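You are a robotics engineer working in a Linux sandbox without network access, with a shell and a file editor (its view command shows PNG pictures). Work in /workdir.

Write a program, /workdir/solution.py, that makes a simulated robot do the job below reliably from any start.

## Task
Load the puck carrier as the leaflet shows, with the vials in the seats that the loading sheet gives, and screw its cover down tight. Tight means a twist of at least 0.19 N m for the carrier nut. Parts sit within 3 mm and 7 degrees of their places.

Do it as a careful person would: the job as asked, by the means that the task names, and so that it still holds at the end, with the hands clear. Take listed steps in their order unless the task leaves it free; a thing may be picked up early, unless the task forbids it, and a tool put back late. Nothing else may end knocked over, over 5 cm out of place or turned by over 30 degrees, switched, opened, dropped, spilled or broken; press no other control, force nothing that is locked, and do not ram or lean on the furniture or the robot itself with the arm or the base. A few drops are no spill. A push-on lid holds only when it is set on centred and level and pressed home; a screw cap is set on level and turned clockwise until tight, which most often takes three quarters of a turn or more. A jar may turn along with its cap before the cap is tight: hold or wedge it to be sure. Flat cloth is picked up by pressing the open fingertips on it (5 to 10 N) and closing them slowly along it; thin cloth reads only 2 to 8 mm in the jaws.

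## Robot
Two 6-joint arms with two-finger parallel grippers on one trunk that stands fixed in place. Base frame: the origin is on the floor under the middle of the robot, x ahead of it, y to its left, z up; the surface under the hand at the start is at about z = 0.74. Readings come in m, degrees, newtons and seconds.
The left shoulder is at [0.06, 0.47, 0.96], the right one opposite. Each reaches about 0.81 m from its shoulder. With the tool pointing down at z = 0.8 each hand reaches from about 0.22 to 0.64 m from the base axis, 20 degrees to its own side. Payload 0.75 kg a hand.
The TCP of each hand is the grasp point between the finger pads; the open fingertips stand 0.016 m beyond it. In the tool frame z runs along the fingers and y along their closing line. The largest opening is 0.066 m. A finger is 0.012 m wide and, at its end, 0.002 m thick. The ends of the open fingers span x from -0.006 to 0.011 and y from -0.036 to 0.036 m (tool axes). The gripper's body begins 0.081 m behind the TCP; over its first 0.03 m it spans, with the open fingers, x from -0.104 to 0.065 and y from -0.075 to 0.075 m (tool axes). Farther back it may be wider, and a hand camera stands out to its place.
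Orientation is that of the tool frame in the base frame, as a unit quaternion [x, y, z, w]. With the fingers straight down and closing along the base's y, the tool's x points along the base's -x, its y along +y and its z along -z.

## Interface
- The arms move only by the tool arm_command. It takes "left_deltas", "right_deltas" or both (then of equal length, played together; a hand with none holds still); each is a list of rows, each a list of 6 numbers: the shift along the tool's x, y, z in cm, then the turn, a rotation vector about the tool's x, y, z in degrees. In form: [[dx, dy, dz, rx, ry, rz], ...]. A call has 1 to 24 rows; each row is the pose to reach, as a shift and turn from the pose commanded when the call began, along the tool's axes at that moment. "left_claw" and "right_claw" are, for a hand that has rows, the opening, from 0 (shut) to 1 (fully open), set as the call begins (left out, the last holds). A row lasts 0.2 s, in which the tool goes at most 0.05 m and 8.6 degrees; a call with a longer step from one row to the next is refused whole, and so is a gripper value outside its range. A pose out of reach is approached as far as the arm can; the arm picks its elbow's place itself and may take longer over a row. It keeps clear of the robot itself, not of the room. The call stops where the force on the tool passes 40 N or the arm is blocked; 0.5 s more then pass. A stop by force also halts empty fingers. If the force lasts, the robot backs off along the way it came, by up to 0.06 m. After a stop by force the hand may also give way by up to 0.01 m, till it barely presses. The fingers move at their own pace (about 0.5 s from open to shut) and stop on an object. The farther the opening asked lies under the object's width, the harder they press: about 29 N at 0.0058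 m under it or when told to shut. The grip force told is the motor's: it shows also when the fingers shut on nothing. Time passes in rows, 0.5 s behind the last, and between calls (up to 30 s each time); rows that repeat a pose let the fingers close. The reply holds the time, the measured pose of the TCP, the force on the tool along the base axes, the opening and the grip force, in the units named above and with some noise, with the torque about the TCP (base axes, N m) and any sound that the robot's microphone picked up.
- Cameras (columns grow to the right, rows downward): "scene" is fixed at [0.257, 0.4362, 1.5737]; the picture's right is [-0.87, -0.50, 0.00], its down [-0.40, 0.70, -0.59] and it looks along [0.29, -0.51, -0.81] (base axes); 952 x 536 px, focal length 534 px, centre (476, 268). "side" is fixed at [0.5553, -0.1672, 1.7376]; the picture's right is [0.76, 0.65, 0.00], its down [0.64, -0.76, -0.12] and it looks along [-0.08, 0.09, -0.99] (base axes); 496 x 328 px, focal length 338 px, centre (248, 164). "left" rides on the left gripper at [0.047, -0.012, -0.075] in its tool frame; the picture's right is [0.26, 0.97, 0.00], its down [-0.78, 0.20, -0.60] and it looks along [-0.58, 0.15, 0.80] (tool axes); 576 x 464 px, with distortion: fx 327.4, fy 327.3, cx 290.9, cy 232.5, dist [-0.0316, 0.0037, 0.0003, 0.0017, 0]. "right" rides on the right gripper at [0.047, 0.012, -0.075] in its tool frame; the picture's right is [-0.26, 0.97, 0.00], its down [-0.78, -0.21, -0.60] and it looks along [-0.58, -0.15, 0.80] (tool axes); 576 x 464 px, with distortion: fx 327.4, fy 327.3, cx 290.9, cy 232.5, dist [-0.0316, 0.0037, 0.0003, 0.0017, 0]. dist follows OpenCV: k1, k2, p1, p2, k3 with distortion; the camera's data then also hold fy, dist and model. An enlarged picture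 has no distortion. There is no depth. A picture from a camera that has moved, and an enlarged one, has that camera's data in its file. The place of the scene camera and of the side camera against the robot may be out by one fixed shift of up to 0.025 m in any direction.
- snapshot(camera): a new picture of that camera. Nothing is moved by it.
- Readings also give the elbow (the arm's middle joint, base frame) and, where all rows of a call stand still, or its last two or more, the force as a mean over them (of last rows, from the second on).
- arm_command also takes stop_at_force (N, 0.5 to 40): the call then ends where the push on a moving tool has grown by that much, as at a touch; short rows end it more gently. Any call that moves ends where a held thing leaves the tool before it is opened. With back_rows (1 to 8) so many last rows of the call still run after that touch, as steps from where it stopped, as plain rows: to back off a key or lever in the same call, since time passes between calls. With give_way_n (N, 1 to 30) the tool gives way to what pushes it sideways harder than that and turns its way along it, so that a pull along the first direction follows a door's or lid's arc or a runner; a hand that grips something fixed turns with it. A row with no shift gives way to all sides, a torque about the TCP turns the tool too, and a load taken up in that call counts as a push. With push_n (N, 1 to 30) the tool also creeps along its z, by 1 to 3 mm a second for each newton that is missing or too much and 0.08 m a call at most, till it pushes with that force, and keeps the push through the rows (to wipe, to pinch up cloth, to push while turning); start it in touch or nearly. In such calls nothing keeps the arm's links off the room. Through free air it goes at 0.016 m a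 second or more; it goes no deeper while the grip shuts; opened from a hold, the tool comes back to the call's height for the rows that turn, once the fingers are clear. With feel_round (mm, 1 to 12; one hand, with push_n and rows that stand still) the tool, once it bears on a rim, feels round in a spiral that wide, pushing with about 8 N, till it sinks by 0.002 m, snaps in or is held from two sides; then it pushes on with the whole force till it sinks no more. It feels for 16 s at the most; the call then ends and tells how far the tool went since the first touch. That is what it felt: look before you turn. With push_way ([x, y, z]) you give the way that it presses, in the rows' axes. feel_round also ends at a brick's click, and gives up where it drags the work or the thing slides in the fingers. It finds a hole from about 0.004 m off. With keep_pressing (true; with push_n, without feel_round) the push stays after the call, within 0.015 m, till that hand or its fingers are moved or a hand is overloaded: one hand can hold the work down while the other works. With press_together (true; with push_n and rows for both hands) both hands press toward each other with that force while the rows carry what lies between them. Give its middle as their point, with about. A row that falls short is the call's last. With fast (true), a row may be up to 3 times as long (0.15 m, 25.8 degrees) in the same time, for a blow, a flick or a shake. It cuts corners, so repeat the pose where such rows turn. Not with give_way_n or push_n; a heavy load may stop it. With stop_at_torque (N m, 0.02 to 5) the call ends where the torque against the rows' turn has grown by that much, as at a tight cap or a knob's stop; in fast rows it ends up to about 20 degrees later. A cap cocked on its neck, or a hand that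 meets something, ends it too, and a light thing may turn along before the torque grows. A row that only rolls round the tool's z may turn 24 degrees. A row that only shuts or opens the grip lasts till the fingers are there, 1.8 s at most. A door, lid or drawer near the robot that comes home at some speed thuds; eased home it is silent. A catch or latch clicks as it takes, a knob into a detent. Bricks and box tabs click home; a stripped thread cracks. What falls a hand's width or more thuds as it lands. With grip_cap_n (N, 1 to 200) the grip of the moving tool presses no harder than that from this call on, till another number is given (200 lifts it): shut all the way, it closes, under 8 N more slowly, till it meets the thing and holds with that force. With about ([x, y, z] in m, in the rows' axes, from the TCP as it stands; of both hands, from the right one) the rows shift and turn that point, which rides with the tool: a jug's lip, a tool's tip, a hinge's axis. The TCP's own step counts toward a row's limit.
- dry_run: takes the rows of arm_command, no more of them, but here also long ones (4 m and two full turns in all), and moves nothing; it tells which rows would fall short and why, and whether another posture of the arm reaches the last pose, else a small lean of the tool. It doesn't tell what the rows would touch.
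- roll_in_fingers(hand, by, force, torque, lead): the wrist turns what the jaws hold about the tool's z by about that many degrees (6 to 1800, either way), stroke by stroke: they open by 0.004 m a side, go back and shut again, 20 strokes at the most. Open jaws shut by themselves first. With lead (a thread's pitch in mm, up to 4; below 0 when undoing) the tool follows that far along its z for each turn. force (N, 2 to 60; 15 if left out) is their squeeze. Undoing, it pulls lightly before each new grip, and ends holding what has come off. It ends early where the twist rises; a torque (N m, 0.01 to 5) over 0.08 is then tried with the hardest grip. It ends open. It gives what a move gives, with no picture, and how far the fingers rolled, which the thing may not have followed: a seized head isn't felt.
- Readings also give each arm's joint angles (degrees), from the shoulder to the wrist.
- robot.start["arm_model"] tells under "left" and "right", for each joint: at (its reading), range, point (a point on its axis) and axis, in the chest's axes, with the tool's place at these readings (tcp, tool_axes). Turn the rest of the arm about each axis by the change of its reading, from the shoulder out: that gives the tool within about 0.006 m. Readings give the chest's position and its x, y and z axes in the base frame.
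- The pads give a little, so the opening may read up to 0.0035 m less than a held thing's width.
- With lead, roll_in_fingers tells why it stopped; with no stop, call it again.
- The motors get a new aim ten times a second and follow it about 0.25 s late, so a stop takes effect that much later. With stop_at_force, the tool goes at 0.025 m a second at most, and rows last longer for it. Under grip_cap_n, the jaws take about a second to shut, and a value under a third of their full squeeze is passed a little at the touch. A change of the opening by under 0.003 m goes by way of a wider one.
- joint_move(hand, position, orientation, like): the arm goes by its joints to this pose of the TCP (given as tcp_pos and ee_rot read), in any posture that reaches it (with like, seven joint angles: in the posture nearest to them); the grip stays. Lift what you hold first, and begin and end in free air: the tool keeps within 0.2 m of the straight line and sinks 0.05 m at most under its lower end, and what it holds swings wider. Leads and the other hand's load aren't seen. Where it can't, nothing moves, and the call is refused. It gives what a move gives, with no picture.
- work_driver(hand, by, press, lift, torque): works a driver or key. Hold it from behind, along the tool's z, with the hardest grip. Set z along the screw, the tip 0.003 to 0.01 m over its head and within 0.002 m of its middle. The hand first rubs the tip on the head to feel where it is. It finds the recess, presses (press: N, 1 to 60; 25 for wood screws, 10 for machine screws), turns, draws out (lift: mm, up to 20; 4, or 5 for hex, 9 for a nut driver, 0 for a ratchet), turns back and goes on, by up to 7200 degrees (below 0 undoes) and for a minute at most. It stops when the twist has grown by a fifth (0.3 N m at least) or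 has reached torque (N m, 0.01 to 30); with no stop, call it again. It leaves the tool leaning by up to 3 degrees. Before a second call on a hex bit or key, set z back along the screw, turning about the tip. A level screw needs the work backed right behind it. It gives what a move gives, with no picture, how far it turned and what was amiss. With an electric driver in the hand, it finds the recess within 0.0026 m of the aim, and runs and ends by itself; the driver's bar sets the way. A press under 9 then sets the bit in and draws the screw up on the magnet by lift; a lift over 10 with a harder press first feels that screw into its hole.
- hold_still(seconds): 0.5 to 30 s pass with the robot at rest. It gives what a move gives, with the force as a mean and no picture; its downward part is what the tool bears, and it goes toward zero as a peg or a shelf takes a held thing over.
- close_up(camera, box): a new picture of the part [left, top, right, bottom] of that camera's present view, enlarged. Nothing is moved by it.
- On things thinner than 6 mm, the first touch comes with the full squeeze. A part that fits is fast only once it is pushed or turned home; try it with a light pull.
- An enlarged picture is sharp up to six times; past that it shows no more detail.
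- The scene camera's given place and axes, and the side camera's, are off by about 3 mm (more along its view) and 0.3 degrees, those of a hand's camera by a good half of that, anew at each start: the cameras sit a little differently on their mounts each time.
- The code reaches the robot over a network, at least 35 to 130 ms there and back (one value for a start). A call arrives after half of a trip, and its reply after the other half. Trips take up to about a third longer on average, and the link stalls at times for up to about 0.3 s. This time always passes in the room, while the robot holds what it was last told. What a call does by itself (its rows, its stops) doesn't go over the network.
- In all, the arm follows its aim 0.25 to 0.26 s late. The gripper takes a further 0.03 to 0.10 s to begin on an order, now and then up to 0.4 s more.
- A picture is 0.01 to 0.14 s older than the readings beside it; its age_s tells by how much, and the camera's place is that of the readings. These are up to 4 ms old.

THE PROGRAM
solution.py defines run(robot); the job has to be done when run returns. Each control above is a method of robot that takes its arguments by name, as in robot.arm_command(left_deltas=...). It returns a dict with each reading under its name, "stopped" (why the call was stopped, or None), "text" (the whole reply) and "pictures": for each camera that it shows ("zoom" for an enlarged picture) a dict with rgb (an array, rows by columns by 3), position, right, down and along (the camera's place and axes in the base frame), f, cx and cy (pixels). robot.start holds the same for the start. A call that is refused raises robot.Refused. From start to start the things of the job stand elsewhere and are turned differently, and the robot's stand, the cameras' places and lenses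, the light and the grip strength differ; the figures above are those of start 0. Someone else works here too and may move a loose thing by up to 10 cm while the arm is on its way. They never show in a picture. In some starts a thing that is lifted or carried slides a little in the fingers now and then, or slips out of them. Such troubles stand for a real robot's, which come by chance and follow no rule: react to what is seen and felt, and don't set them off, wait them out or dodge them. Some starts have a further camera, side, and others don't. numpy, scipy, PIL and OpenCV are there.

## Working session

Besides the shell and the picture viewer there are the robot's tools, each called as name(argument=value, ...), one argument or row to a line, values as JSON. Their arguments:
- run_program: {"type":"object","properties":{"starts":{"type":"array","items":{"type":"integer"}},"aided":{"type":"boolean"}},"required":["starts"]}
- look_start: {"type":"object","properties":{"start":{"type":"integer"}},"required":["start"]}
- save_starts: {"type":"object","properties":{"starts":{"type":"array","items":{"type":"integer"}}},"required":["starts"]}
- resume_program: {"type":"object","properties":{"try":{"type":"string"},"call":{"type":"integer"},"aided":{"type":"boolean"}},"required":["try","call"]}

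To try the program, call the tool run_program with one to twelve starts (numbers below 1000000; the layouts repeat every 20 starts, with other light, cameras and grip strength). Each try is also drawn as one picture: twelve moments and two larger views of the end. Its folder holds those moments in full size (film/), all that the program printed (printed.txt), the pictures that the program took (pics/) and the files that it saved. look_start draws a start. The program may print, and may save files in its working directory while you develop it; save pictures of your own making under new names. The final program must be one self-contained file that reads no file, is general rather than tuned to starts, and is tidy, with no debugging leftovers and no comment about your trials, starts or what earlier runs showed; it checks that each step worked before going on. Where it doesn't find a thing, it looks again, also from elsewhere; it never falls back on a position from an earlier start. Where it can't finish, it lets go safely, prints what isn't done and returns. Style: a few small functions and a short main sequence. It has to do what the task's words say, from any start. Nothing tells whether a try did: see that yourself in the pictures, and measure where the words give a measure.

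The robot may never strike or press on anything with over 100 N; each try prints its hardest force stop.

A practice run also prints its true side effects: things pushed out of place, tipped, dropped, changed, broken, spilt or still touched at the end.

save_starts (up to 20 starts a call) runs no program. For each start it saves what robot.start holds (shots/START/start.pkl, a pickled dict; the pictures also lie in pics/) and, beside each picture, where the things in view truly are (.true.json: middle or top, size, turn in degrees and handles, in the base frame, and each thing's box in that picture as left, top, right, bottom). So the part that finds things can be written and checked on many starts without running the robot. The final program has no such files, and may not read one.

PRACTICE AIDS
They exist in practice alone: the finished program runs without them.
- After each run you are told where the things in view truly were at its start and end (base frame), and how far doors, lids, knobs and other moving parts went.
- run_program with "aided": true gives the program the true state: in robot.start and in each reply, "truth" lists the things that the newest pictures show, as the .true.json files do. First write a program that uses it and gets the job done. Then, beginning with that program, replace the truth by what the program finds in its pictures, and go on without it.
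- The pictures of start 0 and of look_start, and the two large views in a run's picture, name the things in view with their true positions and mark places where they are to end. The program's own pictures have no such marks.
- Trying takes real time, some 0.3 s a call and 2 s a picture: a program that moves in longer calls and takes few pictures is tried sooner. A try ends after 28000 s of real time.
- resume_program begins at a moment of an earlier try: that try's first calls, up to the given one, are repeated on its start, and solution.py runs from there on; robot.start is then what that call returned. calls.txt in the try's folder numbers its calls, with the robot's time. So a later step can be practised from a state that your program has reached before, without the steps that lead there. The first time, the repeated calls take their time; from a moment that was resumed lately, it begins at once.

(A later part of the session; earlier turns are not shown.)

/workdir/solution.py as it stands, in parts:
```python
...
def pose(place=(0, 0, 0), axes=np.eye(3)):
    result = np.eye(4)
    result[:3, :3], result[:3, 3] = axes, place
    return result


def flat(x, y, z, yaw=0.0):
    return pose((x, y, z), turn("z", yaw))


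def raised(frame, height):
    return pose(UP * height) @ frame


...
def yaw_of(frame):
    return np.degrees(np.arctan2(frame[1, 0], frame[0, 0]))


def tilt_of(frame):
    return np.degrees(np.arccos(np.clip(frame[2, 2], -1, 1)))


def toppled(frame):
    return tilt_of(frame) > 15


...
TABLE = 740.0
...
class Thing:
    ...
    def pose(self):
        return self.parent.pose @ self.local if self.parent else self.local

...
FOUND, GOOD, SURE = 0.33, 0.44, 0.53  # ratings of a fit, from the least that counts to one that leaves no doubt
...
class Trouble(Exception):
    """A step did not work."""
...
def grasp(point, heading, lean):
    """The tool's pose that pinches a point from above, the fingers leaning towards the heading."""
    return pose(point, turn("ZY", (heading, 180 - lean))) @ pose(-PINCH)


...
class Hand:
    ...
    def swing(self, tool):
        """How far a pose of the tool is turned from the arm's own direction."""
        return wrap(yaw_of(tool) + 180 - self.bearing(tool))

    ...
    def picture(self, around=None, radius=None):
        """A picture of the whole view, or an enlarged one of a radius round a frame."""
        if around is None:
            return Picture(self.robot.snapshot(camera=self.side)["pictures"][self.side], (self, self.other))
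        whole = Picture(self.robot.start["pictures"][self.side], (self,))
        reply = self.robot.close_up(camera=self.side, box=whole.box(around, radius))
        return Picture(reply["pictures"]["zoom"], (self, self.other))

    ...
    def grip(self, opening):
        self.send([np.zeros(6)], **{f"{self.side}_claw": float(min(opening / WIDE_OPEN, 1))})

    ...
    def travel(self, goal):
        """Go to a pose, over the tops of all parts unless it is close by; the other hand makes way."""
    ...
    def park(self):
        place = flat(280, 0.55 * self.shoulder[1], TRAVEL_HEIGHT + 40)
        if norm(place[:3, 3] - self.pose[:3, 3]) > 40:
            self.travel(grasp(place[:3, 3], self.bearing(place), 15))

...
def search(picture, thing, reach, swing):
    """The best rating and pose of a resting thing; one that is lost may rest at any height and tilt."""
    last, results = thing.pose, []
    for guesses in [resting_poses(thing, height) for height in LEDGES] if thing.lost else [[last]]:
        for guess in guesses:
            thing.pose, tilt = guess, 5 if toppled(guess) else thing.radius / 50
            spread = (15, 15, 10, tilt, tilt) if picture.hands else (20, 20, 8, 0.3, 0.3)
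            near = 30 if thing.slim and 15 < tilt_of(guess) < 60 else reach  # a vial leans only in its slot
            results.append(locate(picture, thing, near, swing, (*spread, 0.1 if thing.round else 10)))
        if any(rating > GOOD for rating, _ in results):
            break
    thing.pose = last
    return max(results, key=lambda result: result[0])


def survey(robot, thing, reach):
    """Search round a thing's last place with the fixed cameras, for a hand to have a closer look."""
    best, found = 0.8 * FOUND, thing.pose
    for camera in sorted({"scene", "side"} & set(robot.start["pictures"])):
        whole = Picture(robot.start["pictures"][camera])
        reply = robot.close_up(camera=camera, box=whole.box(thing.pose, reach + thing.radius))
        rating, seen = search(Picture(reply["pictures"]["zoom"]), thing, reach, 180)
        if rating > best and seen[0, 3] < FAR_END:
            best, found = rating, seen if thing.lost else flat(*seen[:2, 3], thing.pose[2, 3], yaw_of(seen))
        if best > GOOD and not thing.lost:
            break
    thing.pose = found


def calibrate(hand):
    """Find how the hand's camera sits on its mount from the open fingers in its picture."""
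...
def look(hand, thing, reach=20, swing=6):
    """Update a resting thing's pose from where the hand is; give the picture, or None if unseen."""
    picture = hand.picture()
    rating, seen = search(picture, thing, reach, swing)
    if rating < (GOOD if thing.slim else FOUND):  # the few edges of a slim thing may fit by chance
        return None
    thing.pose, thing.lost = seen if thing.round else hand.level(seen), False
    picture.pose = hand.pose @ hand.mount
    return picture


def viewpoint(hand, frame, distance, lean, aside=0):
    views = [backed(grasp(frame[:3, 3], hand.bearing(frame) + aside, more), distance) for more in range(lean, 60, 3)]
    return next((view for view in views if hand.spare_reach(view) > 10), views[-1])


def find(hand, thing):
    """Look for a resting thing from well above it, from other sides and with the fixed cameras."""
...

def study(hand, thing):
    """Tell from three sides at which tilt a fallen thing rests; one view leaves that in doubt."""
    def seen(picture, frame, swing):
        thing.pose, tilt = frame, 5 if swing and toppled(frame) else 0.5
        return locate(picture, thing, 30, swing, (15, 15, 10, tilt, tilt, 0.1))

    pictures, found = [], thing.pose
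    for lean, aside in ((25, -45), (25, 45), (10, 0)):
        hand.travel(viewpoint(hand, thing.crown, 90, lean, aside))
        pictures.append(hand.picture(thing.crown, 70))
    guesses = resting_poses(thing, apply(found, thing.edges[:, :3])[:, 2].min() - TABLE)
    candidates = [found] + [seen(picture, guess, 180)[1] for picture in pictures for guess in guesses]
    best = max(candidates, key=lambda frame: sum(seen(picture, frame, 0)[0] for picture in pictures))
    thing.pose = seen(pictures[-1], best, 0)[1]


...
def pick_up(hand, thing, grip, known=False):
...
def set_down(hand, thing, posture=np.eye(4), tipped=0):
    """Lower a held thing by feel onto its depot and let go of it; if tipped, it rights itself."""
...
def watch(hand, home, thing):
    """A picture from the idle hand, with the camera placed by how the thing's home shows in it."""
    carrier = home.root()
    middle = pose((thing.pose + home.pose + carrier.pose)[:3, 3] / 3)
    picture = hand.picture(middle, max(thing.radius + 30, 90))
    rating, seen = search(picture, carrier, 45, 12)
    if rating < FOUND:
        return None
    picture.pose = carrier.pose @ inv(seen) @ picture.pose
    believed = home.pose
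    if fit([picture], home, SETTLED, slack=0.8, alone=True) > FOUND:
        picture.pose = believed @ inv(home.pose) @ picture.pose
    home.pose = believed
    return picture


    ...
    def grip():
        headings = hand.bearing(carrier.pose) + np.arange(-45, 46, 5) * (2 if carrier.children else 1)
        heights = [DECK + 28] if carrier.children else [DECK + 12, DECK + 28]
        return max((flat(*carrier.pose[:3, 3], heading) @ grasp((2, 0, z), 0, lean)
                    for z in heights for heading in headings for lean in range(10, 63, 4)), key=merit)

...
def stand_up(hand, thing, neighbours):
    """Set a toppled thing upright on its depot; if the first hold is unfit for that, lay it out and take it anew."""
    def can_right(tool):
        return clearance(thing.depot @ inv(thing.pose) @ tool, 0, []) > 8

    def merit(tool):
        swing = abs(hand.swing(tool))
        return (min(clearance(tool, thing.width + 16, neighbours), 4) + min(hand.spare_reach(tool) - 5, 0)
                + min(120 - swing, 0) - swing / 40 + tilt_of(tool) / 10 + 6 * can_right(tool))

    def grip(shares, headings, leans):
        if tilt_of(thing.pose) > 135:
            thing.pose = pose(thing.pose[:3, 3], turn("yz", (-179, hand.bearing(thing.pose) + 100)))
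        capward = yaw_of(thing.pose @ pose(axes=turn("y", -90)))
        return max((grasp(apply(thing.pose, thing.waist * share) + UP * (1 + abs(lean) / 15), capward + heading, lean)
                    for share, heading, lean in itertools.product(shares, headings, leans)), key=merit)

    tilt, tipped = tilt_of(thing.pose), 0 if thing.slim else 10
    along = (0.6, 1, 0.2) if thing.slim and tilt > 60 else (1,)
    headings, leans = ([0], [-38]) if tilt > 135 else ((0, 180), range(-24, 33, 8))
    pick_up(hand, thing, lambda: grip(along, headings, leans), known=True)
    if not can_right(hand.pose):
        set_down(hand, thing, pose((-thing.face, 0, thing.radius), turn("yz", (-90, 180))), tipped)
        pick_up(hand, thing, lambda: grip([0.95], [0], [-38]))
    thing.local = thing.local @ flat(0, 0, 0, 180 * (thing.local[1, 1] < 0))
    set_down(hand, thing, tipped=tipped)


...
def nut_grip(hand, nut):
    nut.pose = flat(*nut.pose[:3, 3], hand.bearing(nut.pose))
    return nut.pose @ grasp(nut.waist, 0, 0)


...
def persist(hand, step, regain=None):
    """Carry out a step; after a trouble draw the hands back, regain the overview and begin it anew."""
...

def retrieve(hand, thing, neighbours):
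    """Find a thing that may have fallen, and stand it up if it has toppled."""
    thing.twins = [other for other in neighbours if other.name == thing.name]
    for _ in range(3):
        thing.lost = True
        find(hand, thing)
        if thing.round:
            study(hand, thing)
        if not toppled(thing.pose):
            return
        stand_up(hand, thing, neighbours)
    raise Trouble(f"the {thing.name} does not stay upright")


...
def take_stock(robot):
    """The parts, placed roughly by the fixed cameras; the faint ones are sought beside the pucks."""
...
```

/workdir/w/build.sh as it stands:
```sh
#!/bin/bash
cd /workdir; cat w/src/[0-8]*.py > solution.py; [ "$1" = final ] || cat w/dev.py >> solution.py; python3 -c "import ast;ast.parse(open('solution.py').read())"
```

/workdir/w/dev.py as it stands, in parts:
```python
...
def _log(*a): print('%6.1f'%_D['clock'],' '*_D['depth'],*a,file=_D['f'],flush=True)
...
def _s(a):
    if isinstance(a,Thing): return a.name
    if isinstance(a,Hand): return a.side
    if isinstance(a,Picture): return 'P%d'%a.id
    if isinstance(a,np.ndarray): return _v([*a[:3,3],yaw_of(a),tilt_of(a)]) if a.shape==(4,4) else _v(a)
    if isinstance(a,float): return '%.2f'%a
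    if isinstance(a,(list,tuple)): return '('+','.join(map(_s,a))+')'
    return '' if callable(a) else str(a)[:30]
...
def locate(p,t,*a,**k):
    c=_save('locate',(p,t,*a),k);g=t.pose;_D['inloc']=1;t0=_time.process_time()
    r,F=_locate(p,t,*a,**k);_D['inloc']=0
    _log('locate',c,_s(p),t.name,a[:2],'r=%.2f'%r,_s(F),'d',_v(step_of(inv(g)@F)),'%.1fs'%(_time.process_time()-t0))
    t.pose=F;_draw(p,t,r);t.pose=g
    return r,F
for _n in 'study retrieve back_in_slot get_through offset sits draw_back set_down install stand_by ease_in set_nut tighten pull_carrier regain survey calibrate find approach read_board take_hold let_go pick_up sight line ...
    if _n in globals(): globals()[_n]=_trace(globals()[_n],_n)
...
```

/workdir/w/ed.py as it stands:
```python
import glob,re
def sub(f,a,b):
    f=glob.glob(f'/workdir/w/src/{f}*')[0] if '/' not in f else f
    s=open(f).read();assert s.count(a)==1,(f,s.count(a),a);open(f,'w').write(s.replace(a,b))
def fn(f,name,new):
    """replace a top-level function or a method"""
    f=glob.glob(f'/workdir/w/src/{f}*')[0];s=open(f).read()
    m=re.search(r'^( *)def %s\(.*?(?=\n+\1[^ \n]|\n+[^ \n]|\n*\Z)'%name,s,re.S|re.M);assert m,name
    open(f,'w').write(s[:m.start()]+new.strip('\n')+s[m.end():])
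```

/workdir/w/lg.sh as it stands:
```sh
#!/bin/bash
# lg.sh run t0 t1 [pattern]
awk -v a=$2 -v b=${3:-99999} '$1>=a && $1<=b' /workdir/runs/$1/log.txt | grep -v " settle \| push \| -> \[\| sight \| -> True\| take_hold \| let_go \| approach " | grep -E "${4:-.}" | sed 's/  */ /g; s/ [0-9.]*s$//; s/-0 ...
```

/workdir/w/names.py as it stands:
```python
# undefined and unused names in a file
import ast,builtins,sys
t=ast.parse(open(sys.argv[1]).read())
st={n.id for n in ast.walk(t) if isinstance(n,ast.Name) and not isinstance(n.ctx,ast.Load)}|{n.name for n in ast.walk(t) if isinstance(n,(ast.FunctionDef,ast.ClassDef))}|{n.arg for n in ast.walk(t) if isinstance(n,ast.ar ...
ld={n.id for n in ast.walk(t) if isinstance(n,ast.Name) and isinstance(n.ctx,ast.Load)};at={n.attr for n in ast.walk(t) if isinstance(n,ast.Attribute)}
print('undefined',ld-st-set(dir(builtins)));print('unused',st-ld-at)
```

```bash
cd /workdir && cat > w/e38.py <<'EOF'
exec(open('w/ed.py').read())
sub('50','"""The best rating and pose of a resting thing; one','"""Rated poses of a resting thing, the best first; one')
sub('50','''    thing.pose = last
    return max(results, key=lambda result: result[0])''','''    thing.pose = last
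    return sorted(results, key=lambda result: -result[0])''')
sub('50','thing, reach, 180)\n        if rating','thing, reach, 180)[0]\n        if rating')
sub('50','rating, seen = search(picture, thing, reach, swing)','rating, seen = search(picture, thing, reach, swing)[0]')
sub('60','search(picture, carrier, 45, 12)','search(picture, carrier, 45, 12)[0]')
fn('50','study','''def study(hand, thing):
    """Look at a fallen thing from three sides, since one view may mislead; tell if they agree on its pose."""
    def support(picture, frame):
        thing.pose = frame
        return locate(picture, thing, 30, 0, (15, 15, 10, 0.5, 0.5, 0.1))[0]

    pictures, thing.lost = [], True
    for lean, aside in ((25, -45), (25, 45), (10, 0)):
        hand.travel(viewpoint(hand, thing.crown, 90, lean, aside))
        pictures.append(hand.picture())
    frames = [thing.pose] + [frame for picture in pictures for _, frame in search(picture, thing, 100, 180)[:3]]
    ratings = [np.mean([support(picture, frame) for picture in pictures]) for frame in frames]
    thing.pose, thing.lost = frames[np.argmax(ratings)], False
    return max(ratings) > (FOUND + GOOD) / 2
''')
fn('80','retrieve','''def retrieve(hand, thing, neighbours):
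    """Find a thing that may have fallen, and stand it up if it has toppled."""
    thing.twins = [other for other in neighbours if other.name == thing.name]
    for _ in range(4):
        thing.lost = True
        find(hand, thing)
        if thing.round and not study(hand, thing):
            continue
        if not toppled(thing.pose):
            return
        stand_up(hand, thing, neighbours)
    raise Trouble(f"the {thing.name} is not to be seen upright")
''')
sub('70','lambda: grip([0.95], [0], [-38]))','lambda: grip([0.95], [0], [-38]), known=True)')
sub('/workdir/w/build.sh','|| cat w/dev.py >> solution.py;','''|| { sed -i 's/^    return max(ratings) > /    _log("STUDY",*["%.2f/%.0f"%(r,tilt_of(f)) for r,f in zip(ratings,frames)],_s(thing.pose),_s(pictures))\\n&/' solution.py; cat w/dev.py >> solution.py; };''')
EOF
python3 w/e38.py; cat > w/x_nut.py <<'EOF'
def load_carrier(robot,left,right):
    for hand in (left, right):
        hand.park();calibrate(hand)
    carrier, board, pucks, cover, nut = take_stock(robot)
    for p,at in zip(pucks.values(),((300,-40),(250,40))):
        def step():
            pick_up(left,p,lambda:p.pose@min([grasp(p.waist,h,8) for h in(0,180)],key=lambda g:abs(left.swing(p.pose@g)+20)))
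            left.travel(raised(flat(*at,TABLE,yaw_of(p.depot)),60)@inv(p.local))
            d=p.depot;p.depot=flat(*at,TABLE,yaw_of(d));set_down(left,p);p.depot=d
        persist(left,step,lambda:left.children or retrieve(left,p,[]))
    nut.depot = flat(*pucks["orange"].depot[:3, 3], -90)
    for i,lean in enumerate((60,20,40)):
        first=[1]
        def step():
            pick_up(left,nut,lambda:nut_grip(left,nut))
            if not first: _log('!! RECOVERED');return set_down(left,nut)
            first.pop();at=(pucks['orange'].depot+pucks['teal'].depot)[:3,3]/2+[25,0,40]
            left.travel(grasp(at+[0,0,20],-100,lean));_log('!! DROP');left.grip(40);raise Trouble('test')
        persist(left,step,lambda:left.children or retrieve(left,nut,[]))
    yield 'pucks'
EOF
w/build.sh; cat w/x_nut.py >> solution.py; python3 w/names.py solution.py; grep -c STUDY solution.py
```

```text
undefined set()
unused {'_restore', '_', '__getattr__', 'kw'}
0
sed: -e expression #1, char 56: unknown option to 's'
```

run_program(
  starts=[45,3],
  aided=true,
)

```text
start 45: the program ran to its end; ended at 925 s after 359 calls; force stops 0; side effects: none; picture: runs/029_start45/film.png
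truly, at the start (base frame, m): puck carrier middle [0.528, -0.019, 0.779], turned -88.0 degrees; orange vial puck middle [0.478, 0.156, 0.763], turned 79.0 degrees; teal vial puck middle [0.488, 0.276, 0.763], turned -89.0 degrees; red sample vial middle [0.588, -0.274, 0.763], turned 81.0 degrees; yellow sample vial middle [0.55, -0.191, 0.763], turned 81.0 degrees; blue sample vial middle [0.527, -0.341, 0.763], turned 81.0 degrees; green sample vial middle [0.6, -0.199, 0.763], turned 81.0 degrees; black sample vial middle [0.539, -0.266, 0.763], turned 81.0 degrees; green sample vial middle [0.533, -0.304, 0.763], turned 81.0 degrees; blue sample vial middle [0.576, -0.349, 0.763], turned 81.0 degrees; red sample vial middle [0.544, -0.229, 0.763], turned 81.0 degrees; yellow sample vial middle [0.582, -0.311, 0.763], turned 81.0 degrees; carrier cover middle [0.611, 0.205, 0.763], turned -95.0 degrees; carrier nut middle [0.538, 0.211, 0.76], turned 85.0 degrees; vial board middle [0.504, -0.261, 0.746], turned -99.0 degrees; purple sample vial middle [0.594, -0.236, 0.763], turned 81.0 degrees
truly, at the end (base frame, m): puck carrier middle [0.528, -0.019, 0.779], turned -88.0 degrees; orange vial puck middle [0.307, -0.032, 0.751], turned 79.0 degrees; teal vial puck middle [0.257, 0.049, 0.751], turned -89.0 degrees; red sample vial middle [0.588, -0.274, 0.763], turned 81.0 degrees; yellow sample vial middle [0.55, -0.191, 0.763], turned 81.0 degrees; blue sample vial middle [0.527, -0.341, 0.763], turned 81.0 degrees; green sample vial middle [0.6, -0.199, 0.763], turned 81.0 degrees; black sample vial middle [0.539, -0.266, 0.763], turned 81.0 degrees; green sample vial middle [0.533, -0.304, 0.763], turned 81.0 degrees; blue sample vial middle [0.576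, -0.349, 0.763], turned 81.0 degrees; red sample vial middle [0.544, -0.229, 0.763], turned 81.0 degrees; yellow sample vial middle [0.582, -0.311, 0.763], turned 81.0 degrees; carrier cover middle [0.611, 0.205, 0.763], turned -95.0 degrees; carrier nut middle [0.556, 0.165, 0.76], turned 90.0 degrees; vial board middle [0.504, -0.261, 0.746], turned -99.0 degrees; puck board middle [0.543, 0.211, 0.75], turned -95.0 degrees
Trouble: the left arm was stopped: stopped in row 10 (left hand): the held thing left the tool; the commanded pose is now the measured one.
Trouble: test.
Trouble: test.
Trouble: the left arm was stopped: stopped in row 11 (left hand): the held thing left the tool; the commanded pose is now the measured one.
Trouble: the left arm was stopped: stopped in row 20 (left hand): the held thing left the tool; the commanded pose is now the measured one.
Trouble: the left arm does not get where it is sent.
Trouble: the left arm does not get where it is sent.
Trouble: the left arm does not get where it is sent.
Trouble: the left arm does not get where it is sent.
Trouble: the left arm does not get where it is sent.
Giving up, since a step fails again and again. Not done: pucks, vials, cover, nut.

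start 3: the program ran to its end; ended at 765 s after 305 calls; force stops 0; side effects: none; picture: runs/029_start3/film.png
truly, at the start (base frame, m): puck carrier middle [0.528, -0.046, 0.779], turned -99.0 degrees; orange vial puck middle [0.483, 0.165, 0.763], turned 81.0 degrees; teal vial puck middle [0.489, 0.285, 0.763], turned -87.0 degrees; red sample vial middle [0.625, -0.276, 0.763], turned 93.0 degrees; yellow sample vial middle [0.57, -0.203, 0.763], turned 93.0 degrees; blue sample vial middle [0.579, -0.355, 0.763], turned 93.0 degrees; green sample vial middle [0.62, -0.2, 0.763], turned 93.0 degrees; black sample vial middle [0.575, -0.279, 0.763], turned 93.0 degrees; green sample vial middle [0.577, -0.317, 0.763], turned 93.0 degrees; blue sample vial middle [0.629, -0.352, 0.763], turned 93.0 degrees; red sample vial middle [0.572, -0.241, 0.763], turned 93.0 degrees; yellow sample vial middle [0.627, -0.314, 0.763], turned 93.0 degrees; carrier cover middle [0.614, 0.219, 0.763], turned -93.0 degrees; carrier nut middle [0.541, 0.223, 0.76], turned 87.0 degrees; vial board middle [0.54, -0.281, 0.746], turned -87.0 degrees; puck board middle [0.546, 0.222, 0.75], turned -93.0 degrees
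truly, at the end (base frame, m): puck carrier middle [0.528, -0.046, 0.779], turned -99.0 degrees; orange vial puck middle [0.299, -0.045, 0.751], turned 81.0 degrees; teal vial puck middle [0.25, 0.034, 0.751], turned -87.0 degrees; red sample vial middle [0.625, -0.276, 0.763], turned 93.0 degrees; yellow sample vial middle [0.57, -0.203, 0.763], turned 93.0 degrees; blue sample vial middle [0.579, -0.355, 0.763], turned 93.0 degrees; green sample vial middle [0.62, -0.2, 0.763], turned 93.0 degrees; black sample vial middle [0.575, -0.279, 0.763], turned 93.0 degrees; green sample vial middle [0.577, -0.317, 0.763], turned 93.0 degrees; blue sample vial middle [0.629, -0.352, 0.763], turned 93.0 degrees; red sample vial middle [0.572, -0.241, 0.763], turned 93.0 degrees; yellow sample vial middle [0.627, -0.314, 0.763], turned 93.0 degrees; carrier cover middle [0.614, 0.219, 0.763], turned -93.0 degrees; carrier nut middle [0.468, 0.171, 0.765], turned 1.0 degrees; vial board middle [0.54, -0.281, 0.746], turned -87.0 degrees; puck board middle [0.546, 0.222, 0.75], turned -93.0 degrees
Trouble: test.
Trouble: the hand does not get to the nut.
Trouble: the hand does not get to the nut.
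Trouble: the fingers missed the nut.
Trouble: the left arm does not get where it is sent.
Trouble: the left arm does not get where it is sent.
Trouble: the left arm does not get where it is sent.
Trouble: the left arm does not get where it is sent.
Giving up, since a step fails again and again. Not done: pucks, vials, cover, nut.
```

```bash
cd /workdir && sed -i 's|%.2f/%.0f|%.2f@%.0f|' w/build.sh; cat > w/lg2.sh <<'EOF'
#!/bin/bash
# like lg.sh, but hides the inner locates of study and lost searches
W=${W:-130} /workdir/w/lg.sh "$@" | grep -vE 'locate.*\((30|100|120), (0|180)\)' | sed 's/ d \[.*//; s/Trouble(.//; s/locate //'
EOF
w/lg2.sh 029_start3 120 700 'locate|!!|stand_up|set_down|study|-> False|claw.* 0.0 ->'; echo; w/lg2.sh 029_start45 150 900 'locate|!!|stand_up|set_down|study|-> False|claw.* 0.0 ->' | cut -c1-80
```

```text
 161.9 c39 P18 nut (130, 180) r=0.31 [516.9 201.9 740.4 -101.5 0]
 161.9 c40 P18 nut (130, 180) r=0.29 [518 222.8 761.6 63.9 44.9]
 161.9 c41 P18 nut (130, 180) r=0.45 [521.4 206.2 752.3 83.4 90]
 161.9 c42 P18 nut (130, 180) r=0.24 [515.6 205 761.5 -86.9 180]
 161.9 c43 P19 nut (130, 180) r=0.32 [515.7 205.6 746.9 -101.5 0.1]
 161.9 c44 P19 nut (130, 180) r=0.46 [518.3 196.7 751.6 -78 45]
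 161.9 c45 P19 nut (130, 180) r=0.54 [515.4 215.1 765.5 -93.7 90]
 161.9 c46 P19 nut (130, 180) r=0.36 [516.3 203.4 761.1 -85.8 180]
 175.2 study left nut
 218.6 stand_up left nut ()
 253.1 c117 P24 nut (20, 6) r=0.45 [518.1 210.2 766 81.7 86.9]
 254.2 c118 P25 nut (20, 6) r=0.41 [518.2 210.8 766.3 78.1 88.5]
 255.3 c119 P26 nut (20, 6) r=0.43 [517.5 210.7 767 76.9 88.8]
 262.8 claw call#112 0 -> 23.5 32.9
 265.6 set_down left nut [-16 0 12.3 180 90] 10
 281.1 c120 P27 nut (20, 6) r=0.40 [487.1 179 771 -89.2 93.2]
 282.2 c121 P28 nut (20, 6) r=0.38 [487 179.3 772 -89.1 93.9]
 283.3 c122 P29 nut (20, 6) r=0.39 [487.1 179.4 771.8 -89 94.2]
 287.4 c123 P30 nut (40, 12) r=0.33 [478 186.7 779.6 -82.2 92.8]
 291.5 c124 P31 nut (20, 6) r=0.39 [487.3 179.6 772.9 -88.4 93.1]
 292.7 c125 P32 nut (20, 6) r=0.41 [487.2 179.8 771.9 -88.6 94.5]
 293.8 c126 P33 nut (20, 6) r=0.41 [487.3 179.4 772.6 -82.5 94.4]
 297.9 c127 P34 nut (40, 12) r=0.34 [475 187.1 783.3 -74 93.6]
 302.1 c128 P35 nut (20, 6) r=0.42 [487.3 179.9 772.8 -74.1 93.6]
 304.4 c129 P36 nut (20, 6) r=0.42 [487.4 179.7 772.3 -76.5 94.4]
 305.7 c130 P37 nut (20, 6) r=0.41 [487.1 179.8 771.5 -78.1 95.1]
 305.7 !! the hand does not get to the nut')
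 315 study left nut
 355.9 stand_up left nut ()
 389.3 c213 P42 nut (20, 6) r=0.41 [483.7 183.6 767.5 -66.6 90.6]
 390.5 c214 P43 nut (20, 6) r=0.45 [484.3 182.7 767 77.7 88.9]
 397.7 claw call#172 0 -> 23.3 33.1
 400.5 set_down left nut [-16 0 12.3 180 90] 10
 413.7 c215 P44 nut (20, 6) r=0.44 [487.5 179.4 771.7 -88.5 92.7]
 414.8 c216 P45 nut (20, 6) r=0.46 [487.6 180.2 771.5 -83.5 94.3]
 416.1 c217 P46 nut (20, 6) r=0.45 [487.5 179.9 771.6 -78.7 95.1]
 420.2 c218 P47 nut (40, 12) r=0.38 [486 182 761.6 -74.6 96.5]
 428.3 c219 P48 nut (20, 6) r=0.45 [488.2 180.6 772 -79.5 95.6]
 430.6 c220 P49 nut (20, 6) r=0.46 [486.7 182.2 770.3 -80 96]
 431.7 c221 P50 nut (20, 6) r=0.46 [488.1 180.2 771.2 -80.1 96]
 435.6 c222 P51 nut (40, 12) r=0.34 [474.7 188.8 785.5 -73.7 95.7]
 439.6 c223 P52 nut (20, 6) r=0.42 [487.9 180.5 772.3 -70 94.5]
 441.8 c224 P53 nut (20, 6) r=0.45 [486 182 770.4 -76.3 94.8]
 443.2 c225 P54 nut (20, 6) r=0.44 [487.7 180.3 771.9 -71.4 95]
 443.2 !! the hand does not get to the nut')
 452.9 study left nut
 493.5 stand_up left nut ()
 526.9 c300 P59 nut (20, 6) r=0.36 [481.9 189.4 779.8 -88.3 94.5]
 533.5 claw call#232 0 -> 0 18.9
 533.5 !! the fingers missed the nut')
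 544.1 study left nut
 584.1 -> False
 615.7 study left nut
 657.5 stand_up left nut ()
 698.5 !! the left arm does not get where it is sent')

 160.4 study left nut
 214.8 c85 P25 nut (40, 12) r=0.49 [513 190.5 757.4 -7 0]
 217.1 c86 P26 nut (20, 6) r=0.48 [516.6 188.2 751.6 -31.7 0]
 218.2 c87 P27 nut (20, 6) r=0.47 [516.5 188.1 751 -31.7 0]
 224.2 claw call#127 0 -> 23.7 21.9
 226.8 !! RECOVERED
 226.8 set_down left nut
 245.7 c88 P28 nut (40, 12) r=0.50 [481 150.8 749.4 -90 0]
 248.3 c89 P29 nut (20, 6) r=0.48 [479.7 151 751.2 -37.2 0]
 255.8 claw call#153 0 -> 23.8 21.7
 262.7 !! DROP
 273.9 study left nut
 314.5 stand_up left nut ()
 347.9 c152 P34 nut (20, 6) r=0.43 [515.4 194.8 765.9 95.5 87.1]
 356.3 claw call#180 0 -> 23.8 21.8
 359.1 set_down left nut [-16 0 12.3 180 90] 10
 362 !! the left arm was stopped: stopped in row 11 (left hand): the held thing 
 371.6 study left nut
 413.8 stand_up left nut ()
 447.2 c223 P39 nut (20, 6) r=0.48 [514.4 206.5 765.7 -64.6 86.7]
 454.5 claw call#205 0 -> 23.7 21.5
 457.3 set_down left nut [-16 0 12.3 180 90] 10
 461.8 !! the left arm was stopped: stopped in row 20 (left hand): the held thin
 469.6 study left nut
 493.2 stand_up left nut ()
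 532.4 c270 P44 nut (20, 6) r=0.67 [557.4 156.3 766.6 -118.2 176.5]
 533.3 c271 P45 nut (20, 6) r=0.66 [557.5 156.1 767.7 -106.3 176.2]
 534.2 c272 P46 nut (20, 6) r=0.67 [557.2 156.2 766.1 -112.3 175.9]
 539 c273 P47 nut (40, 12) r=0.50 [553.9 160.3 771 -112.2 177.4]
 551.4 !! the left arm does not get where it is sent')
 560.6 study left nut
 588.4 stand_up left nut ()
 630.6 !! the left arm does not get where it is sent')
 644.9 study left nut
 671.4 stand_up left nut ()
 710.5 c366 P56 nut (20, 6) r=0.67 [557.4 156.2 766.5 -106.3 176.1]
 711.5 c367 P57 nut (20, 6) r=0.68 [557.5 156 765.9 -118.2 176.5]
 712.5 c368 P58 nut (20, 6) r=0.66 [557.1 156.5 766.5 -106.3 177]
 717.4 c369 P59 nut (40, 12) r=0.53 [566.9 155 750.9 -112.3 171.1]
 729.5 !! the left arm does not get where it is sent')
 743.2 study left nut
 772.1 stand_up left nut ()
 814 !! the left arm does not get where it is sent')
 827.4 study left nut
 852.7 stand_up left nut ()
 891.6 c462 P68 nut (20, 6) r=0.67 [557.5 156 767 -106.1 175.7]
 892.6 c463 P69 nut (20, 6) r=0.66 [557.4 156.1 766.4 -106.3 176.8]
 893.6 c464 P70 nut (20, 6) r=0.68 [557.1 155.8 766.2 -112.3 176]
```

```bash
cd /workdir; ls; ls w; cat w/build.sh; wc -l w/src/*; cat w/src/00_head* w/src/10_geometry* w/src/20_things*
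```

```text
pics
runs
shots
solution.py
start0
w
a.png
b.png
ba.py
base.py
build.sh
cal.pkl
cal.py
cal.txt
dev.py
e19.py
e20.py
e21.py
e22.py
e24.py
e25.py
e26.py
e27.py
e28.py
e29.py
e30.py
e31.py
e32.py
e33.py
e34.py
e35.py
e36.py
e37.py
e38.py
ed.py
exp.py
fing.py
gold_011_start0.pkl
gold_011_start1.pkl
gold_012_start1.pkl
gold_012_start2.pkl
gold_012_start3.pkl
gold_012_start4.pkl
gt.py
jt.py
kin.py
lg.sh
lg2.sh
lib.py
m0.png
m18.png
m9.png
mo.py
mont.py
names.py
o1
o1.txt
o2.txt
plot.py
rect.py
sm.py
src
src_012
src_016
src_017
src_018
src_019
src_020
src_021
src_023
src_025
src_026
src_027
t1.py
t10.py
t11.py
t12.py
t13.py
t14.py
t15.py
t16.py
t17.py
t18.py
t19.py
t2.py
t20.py
t21.py
t22.py
t23.py
t24.py
t25.py
t26.py
t27.py
t28.py
t29.py
t3.py
t30.py
t4.py
t5.py
t6.py
t7.py
t8.py
t9.py
tq.py
tr.py
v0.py
x_drop.py
x_nut.py
x_pucks.py
x_rec.py
x_rec2.py
x_slip.py
#!/bin/bash
cd /workdir; cat w/src/[0-8]*.py > solution.py; [ "$1" = final ] || { sed -i 's/^    return max(ratings) > /    _log("STUDY",*["%.2f@%.0f"%(r,tilt_of(f)) for r,f in zip(ratings,frames)],_s(thing.pose),_s(pictures))\n&/' solution.py; cat w/dev.py >> solution.py; }; python3 -c "import ast;ast.parse(open('solution.py').read())"
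   15 w/src/00_head.py
   54 w/src/10_geometry.py
  172 w/src/20_things.py
  272 w/src/30_vision.py
  209 w/src/40_hand.py
  152 w/src/50_finding.py
  234 w/src/60_handling.py
  170 w/src/70_job.py
  114 w/src/80_run.py
 1392 total
"""Load the puck carrier: pucks, vials, cover and nut, in the leaflet's order.

Lengths are in millimetres and angles in degrees. Each part is located by fitting its edges to a
picture. The hand that works measures both the part it holds and that part's place with its own
camera, so the errors of its motor readings cancel.
"""
import itertools
from collections import Counter
from contextlib import suppress

import cv2
import numpy as np
from numpy.linalg import inv, norm
from scipy.spatial.transform import Rotation

# ---------------------------------------------------------------- poses

UP = np.array([0.0, 0.0, 1.0])


def turn(axis, degrees):
    return Rotation.from_euler(axis, degrees, degrees=True).as_matrix()


def pose(place=(0, 0, 0), axes=np.eye(3)):
    result = np.eye(4)
    result[:3, :3], result[:3, 3] = axes, place
    return result


def flat(x, y, z, yaw=0.0):
    return pose((x, y, z), turn("z", yaw))


def raised(frame, height):
    return pose(UP * height) @ frame


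def apply(frame, points):
    return np.asarray(points, float) @ frame[:3, :3].T + frame[:3, 3]


def unit(vectors):
    return vectors / (norm(vectors, axis=-1, keepdims=True) + 1e-12)


def wrap(degrees):
    return (degrees + 180) % 360 - 180


def yaw_of(frame):
    return np.degrees(np.arctan2(frame[1, 0], frame[0, 0]))


def tilt_of(frame):
    return np.degrees(np.arccos(np.clip(frame[2, 2], -1, 1)))


def toppled(frame):
    return tilt_of(frame) > 15


def nudge(step):
    """The pose for a shift and a rotation vector in degrees."""
    return pose(step[:3], cv2.Rodrigues(np.radians(np.asarray(step[3:], float)))[0])


def step_of(frame):
    return np.r_[frame[:3, 3], Rotation.from_matrix(frame[:3, :3]).as_rotvec(degrees=True)]


# ---------------------------------------------------------------- the parts' shapes

TABLE = 740.0
WELL_X, PIN_X = 45.0, 75.5
WELL_FLOOR, DECK, POST_TOP, PIN_TOP, STUD_TOP = 10.0, 16.0, 58.0, 70.0, 76.3
PUCK_TOP, SEAT_FLOOR = 22.0, 6.0
VIAL_TOP, COVER_TOP, NUT_TOP, BOARD_TOP = 40.0, 8.0, 16.0, 12.0
SEATS = [apply(flat(0, 0, 0, 36 + 72 * k), (21, 0, 0))[:2] for k in range(5)]
WELLS = {"orange": flat(-WELL_X, 0, WELL_FLOOR, 180), "teal": flat(WELL_X, 0, WELL_FLOOR)}
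DIAGRAMS = [flat(45, -63.5, BOARD_TOP), flat(-45, -63.5, BOARD_TOP, 180)]
SLOTS = [flat(x, y, 3) for y in (35, 85) for x in range(-76, 77, 38)]


def line(start, end, count, facing=UP):
    """Edge samples: each row holds a point, the edge's direction and the side it is seen from."""
    start, end = np.array(start, float), np.array(end, float)
    points = start + (end - start) * (np.arange(count)[:, None] + 0.5) / count
    return np.c_[points, np.tile(np.r_[unit(end - start), facing], (count, 1))]


def arc(centre, radius, count, first=0, last=360, side=0):
    """A level arc that is seen from above or, with side 1 or -1, from its outside or inside."""
    angles = np.radians(first + (last - first) * (np.arange(count) + 0.5) / count)
    out = np.c_[np.cos(angles), np.sin(angles), np.zeros(count)]
    return np.c_[out * radius + centre, np.cross(UP, out), out * side + UP * (not side)]


def rectangle(half_x, half_y, z, corner, side=0):
    """The straight stretches of a rectangle with round corners."""
    edges = []
    for yaw, (out, half) in zip((0, 90, 180, 270), [(half_x, half_y), (half_y, half_x)] * 2):
        stretch = line((out, corner - half, z), (out, half - corner, z), int(half / 2), (side, 0, not side))
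        edges.append(carried(flat(0, 0, 0, yaw), stretch))
    return np.vstack(edges)


def carried(frame, edges):
    return np.c_[apply(frame, edges[:, :3]), edges[:, 3:6] @ frame[:3, :3].T, edges[:, 6:] @ frame[:3, :3].T]


class Thing:
    """A rigid part, with its origin in the middle of its foot.

    Rods and bulk are upright cylinders (x, y, radius, bottom, top) that hide what lies behind
    them; the flanks of rods also count as edges. Spots are points of known colour. Face is the
    height of most edges, and faint the contrast at which an edge counts half. The fingers span its
    width at the height of its waist. After a fall it rests at one of its tilts.
    """

    def __init__(self, name, edges, face, rods=(), bulk=(), spots=(), faint=0.08, width=0, waist=0, tilts=(0,)):
        self.name, self.edges, self.face, self.faint = name, np.vstack(edges), face, faint
        self.rods, self.bulk, self.spots = list(rods), list(bulk), list(spots)
        self.width, self.waist, self.tilts = width, UP * waist, tilts
        self.radius = norm(self.edges[:, :2], axis=1).max()
        self.round = np.allclose((self.edges[:, :2] * self.edges[:, 3:5]).sum(1), 0)
        self.slim = self.face > 3 * self.radius
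        self.fading = 0.25  # the share of its spots that may fail to show their colour
        self.lost, self.twins = False, []  # twins are things that it could be taken for
        self.depot = None  # where it can be set down
        self.parent, self.local, self.children = None, np.eye(4), []

    @property
    def pose(self):
        return self.parent.pose @ self.local if self.parent else self.local

    @pose.setter
    def pose(self, frame):
        self.local = inv(self.parent.pose) @ frame if self.parent else frame

    @property
    def crown(self):
        """A level frame in the middle of its face."""
        return pose(apply(self.pose, UP * self.face))

    def attach(self, parent, local=None):
        """Make it ride on another thing or a hand, or stand by itself if parent is None."""
        frame = self.pose
        if self.parent:
            self.parent.children.remove(self)
        if parent:
            parent.children.append(self)
        self.parent = parent
        self.pose = frame if local is None else parent.pose @ local

    def root(self):
        return self.parent.root() if isinstance(self.parent, Thing) else self

    def family(self):
        return [self] + [member for child in self.children for member in child.family()]


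def make_carrier():
    edges = [rectangle(92, 44, DECK, 6), arc((0, 0, POST_TOP), 7, 20), arc((0, 0, STUD_TOP), 1.9, 10)]
    rods = [(0, 0, 7, DECK, POST_TOP), (0, 0, 3, POST_TOP, STUD_TOP - 1)]
    spots = []
    for colour, well in WELLS.items():
        x, pin = well[0, 3], np.sign(well[0, 3]) * PIN_X
        edges += [arc((x, 0, DECK), 35, 60), arc((pin, 0, PIN_TOP), 1.3, 8),
                  line((x - 20, -37.2, 16.7), (x + 20, -37.2, 16.7), 14),
                  line((x - 20, -44, 2.5), (x + 20, -44, 2.5), 14, (0, -1, 0))]
        for end in (x - 20, x + 20):
            edges += [line((end, -37.2, 16.7), (end, -44, 16.7), 3),
                      line((end, -44, 4), (end, -44, DECK), 4, (0, -1, 0))]
        rods.append((pin, 0, 2.5, DECK, PIN_TOP - 1))
        spots += [((x + along, -41, 16.7), colour) for along in (-14, -7, 0, 7, 14)]
    return Thing("carrier", edges, DECK, rods, spots=spots, width=14)


def make_puck(colour):
    edges = [arc((*seat, PUCK_TOP), 6.25, 24) for seat in SEATS]
    for z, side in ((PUCK_TOP, 0), (0.5, 1)):
        edges += [arc((0, 0, z), 33.3, (last - first) // 4, first, last, side)
                  for first, last in ((6, 59), (121, 239), (301, 354))]
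        edges += [line((-16, s * 28.85, z), (16, s * 28.85, z), 14, (0, s * side, not side)) for s in (1, -1)]
    edges += [line((27.2, y, PUCK_TOP), (33, y, PUCK_TOP), 5) for y in (3.3, -3.3)]
    edges.append(line((27.2, -3.3, PUCK_TOP), (27.2, 3.3, PUCK_TOP), 5))
    spots = [((*(-seat * scale), PUCK_TOP), colour) for seat in SEATS for scale in (0.4, 1.1)]
    bulk = [(0, 0, 28.4, 1, PUCK_TOP)] + [(x, y, 19, 1, PUCK_TOP) for x in (-10, 9) for y in (-9, 9)]
    return Thing(f"{colour} puck", edges, PUCK_TOP, bulk=bulk, spots=spots, width=58, waist=PUCK_TOP - 6)


def make_vial(colour):
    edges = [arc((0, 0, VIAL_TOP - 0.3), 5.8, 24, side=-1), arc((0, 0, 23), 6, 24, side=1),
             arc((0, 0, 0.5), 5.4, 24, side=1)]
    spots = [((x, y, VIAL_TOP), colour) for x, y in ((2, 0), (-1, 2), (-1, -2))]
    rods = [(0, 0, 5.7, 1, 22), (0, 0, 6, 23, 39)]
    return Thing(f"{colour} vial", edges, VIAL_TOP - 8, rods, spots=spots, width=12, waist=VIAL_TOP - 7,
                 tilts=(0, 35, 90))


def make_board():
    edges = [rectangle(105, 110, BOARD_TOP, 12), carried(flat(0, -57.5, 0), rectangle(95, 42.5, BOARD_TOP, 0))]
    edges += [arc((*slot[:2, 3], BOARD_TOP), 6.5, 16) for slot in SLOTS]
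    for diagram in DIAGRAMS:
        edges += [arc(diagram[:3, 3], radius, 32) for radius in (30.5, 33.5)]
        edges += [arc(apply(diagram, (*seat, 0)), 8, 16) for seat in SEATS]
    return Thing("vial board", edges, BOARD_TOP, bulk=[(*slot[:2, 3], 20, 0, BOARD_TOP) for slot in SLOTS])


def make_cover():
    edges = [rectangle(87, 28, COVER_TOP, 6), rectangle(87, 28, 0, 6, side=1)]
    for x, radius in ((-PIN_X, 3.3), (0, 4), (PIN_X, 3.3)):
        edges += [arc((x, 0, z), radius, 16) for z in (0, COVER_TOP)]
    return Thing("cover", edges, COVER_TOP, faint=0.03, width=56, waist=COVER_TOP / 2)


def make_nut():
    below = [arc((0, 0, 0), 3.6, 32), arc((0, 0, 0), 7, 12), arc((0, 0, -5), 7, 32), arc((0, 0, -5.2), 11.8, 48)]
    edges = [arc((0, 0, NUT_TOP - 0.2), 11.8, 48), arc((0, 0, NUT_TOP), 3.7, 24), arc((0, 0, 0.2), 7, 20, side=1),
             arc((0, 0, 5.5), 12.3, 32, side=1), arc((0, 0, NUT_TOP - 0.5), 12.3, 32, side=1),
             carried(pose(axes=turn("x", 180)), np.vstack(below))]
    rods = [(0, 0, 12.3, 5.8, NUT_TOP - 0.7), (0, 0, 7, 0.2, 5.3)]
    return Thing("nut", edges, NUT_TOP, rods, faint=0.05, width=25, waist=NUT_TOP - 7, tilts=(0, 45, 90, 180))


def make_fingers(opening):
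    corners = [((8.4, 2.9, 15), (14.6, 15.5, -15)), ((8.4, -0.1, 15), (-1, -0.1, 15)),
               ((-1, -0.1, 15), (-18.7, 4.7, -35)), ((2.3, 1.9, -2.5), (-9.4, 5, -35))]
    edges = [line(*[(x, side * (y + opening / 2), z) for x, y, z in ends], 24, -UP)
             for ends in corners for side in (1, -1)]
    return Thing("fingers", edges, 0, faint=0.2)


def finger_gap(points, opening):
    """About how far points, given in the tool's frame, lie outside the fingers."""
    x, out, back = points[..., 0], np.abs(points[..., 1]) - opening / 2, 15.5 - points[..., 2]
    wedge = np.max([-back, back - 85, x - 7.6 - 0.24 * back, -1 - 0.35 * back - x], axis=0)
    knuckle = np.hypot(x - 16, back - 68) - 13
    across = np.maximum(0.1 * back - out, out - np.minimum(1.8 + 0.43 * back, 28))
    return np.maximum(np.minimum(wedge, knuckle), across)
```

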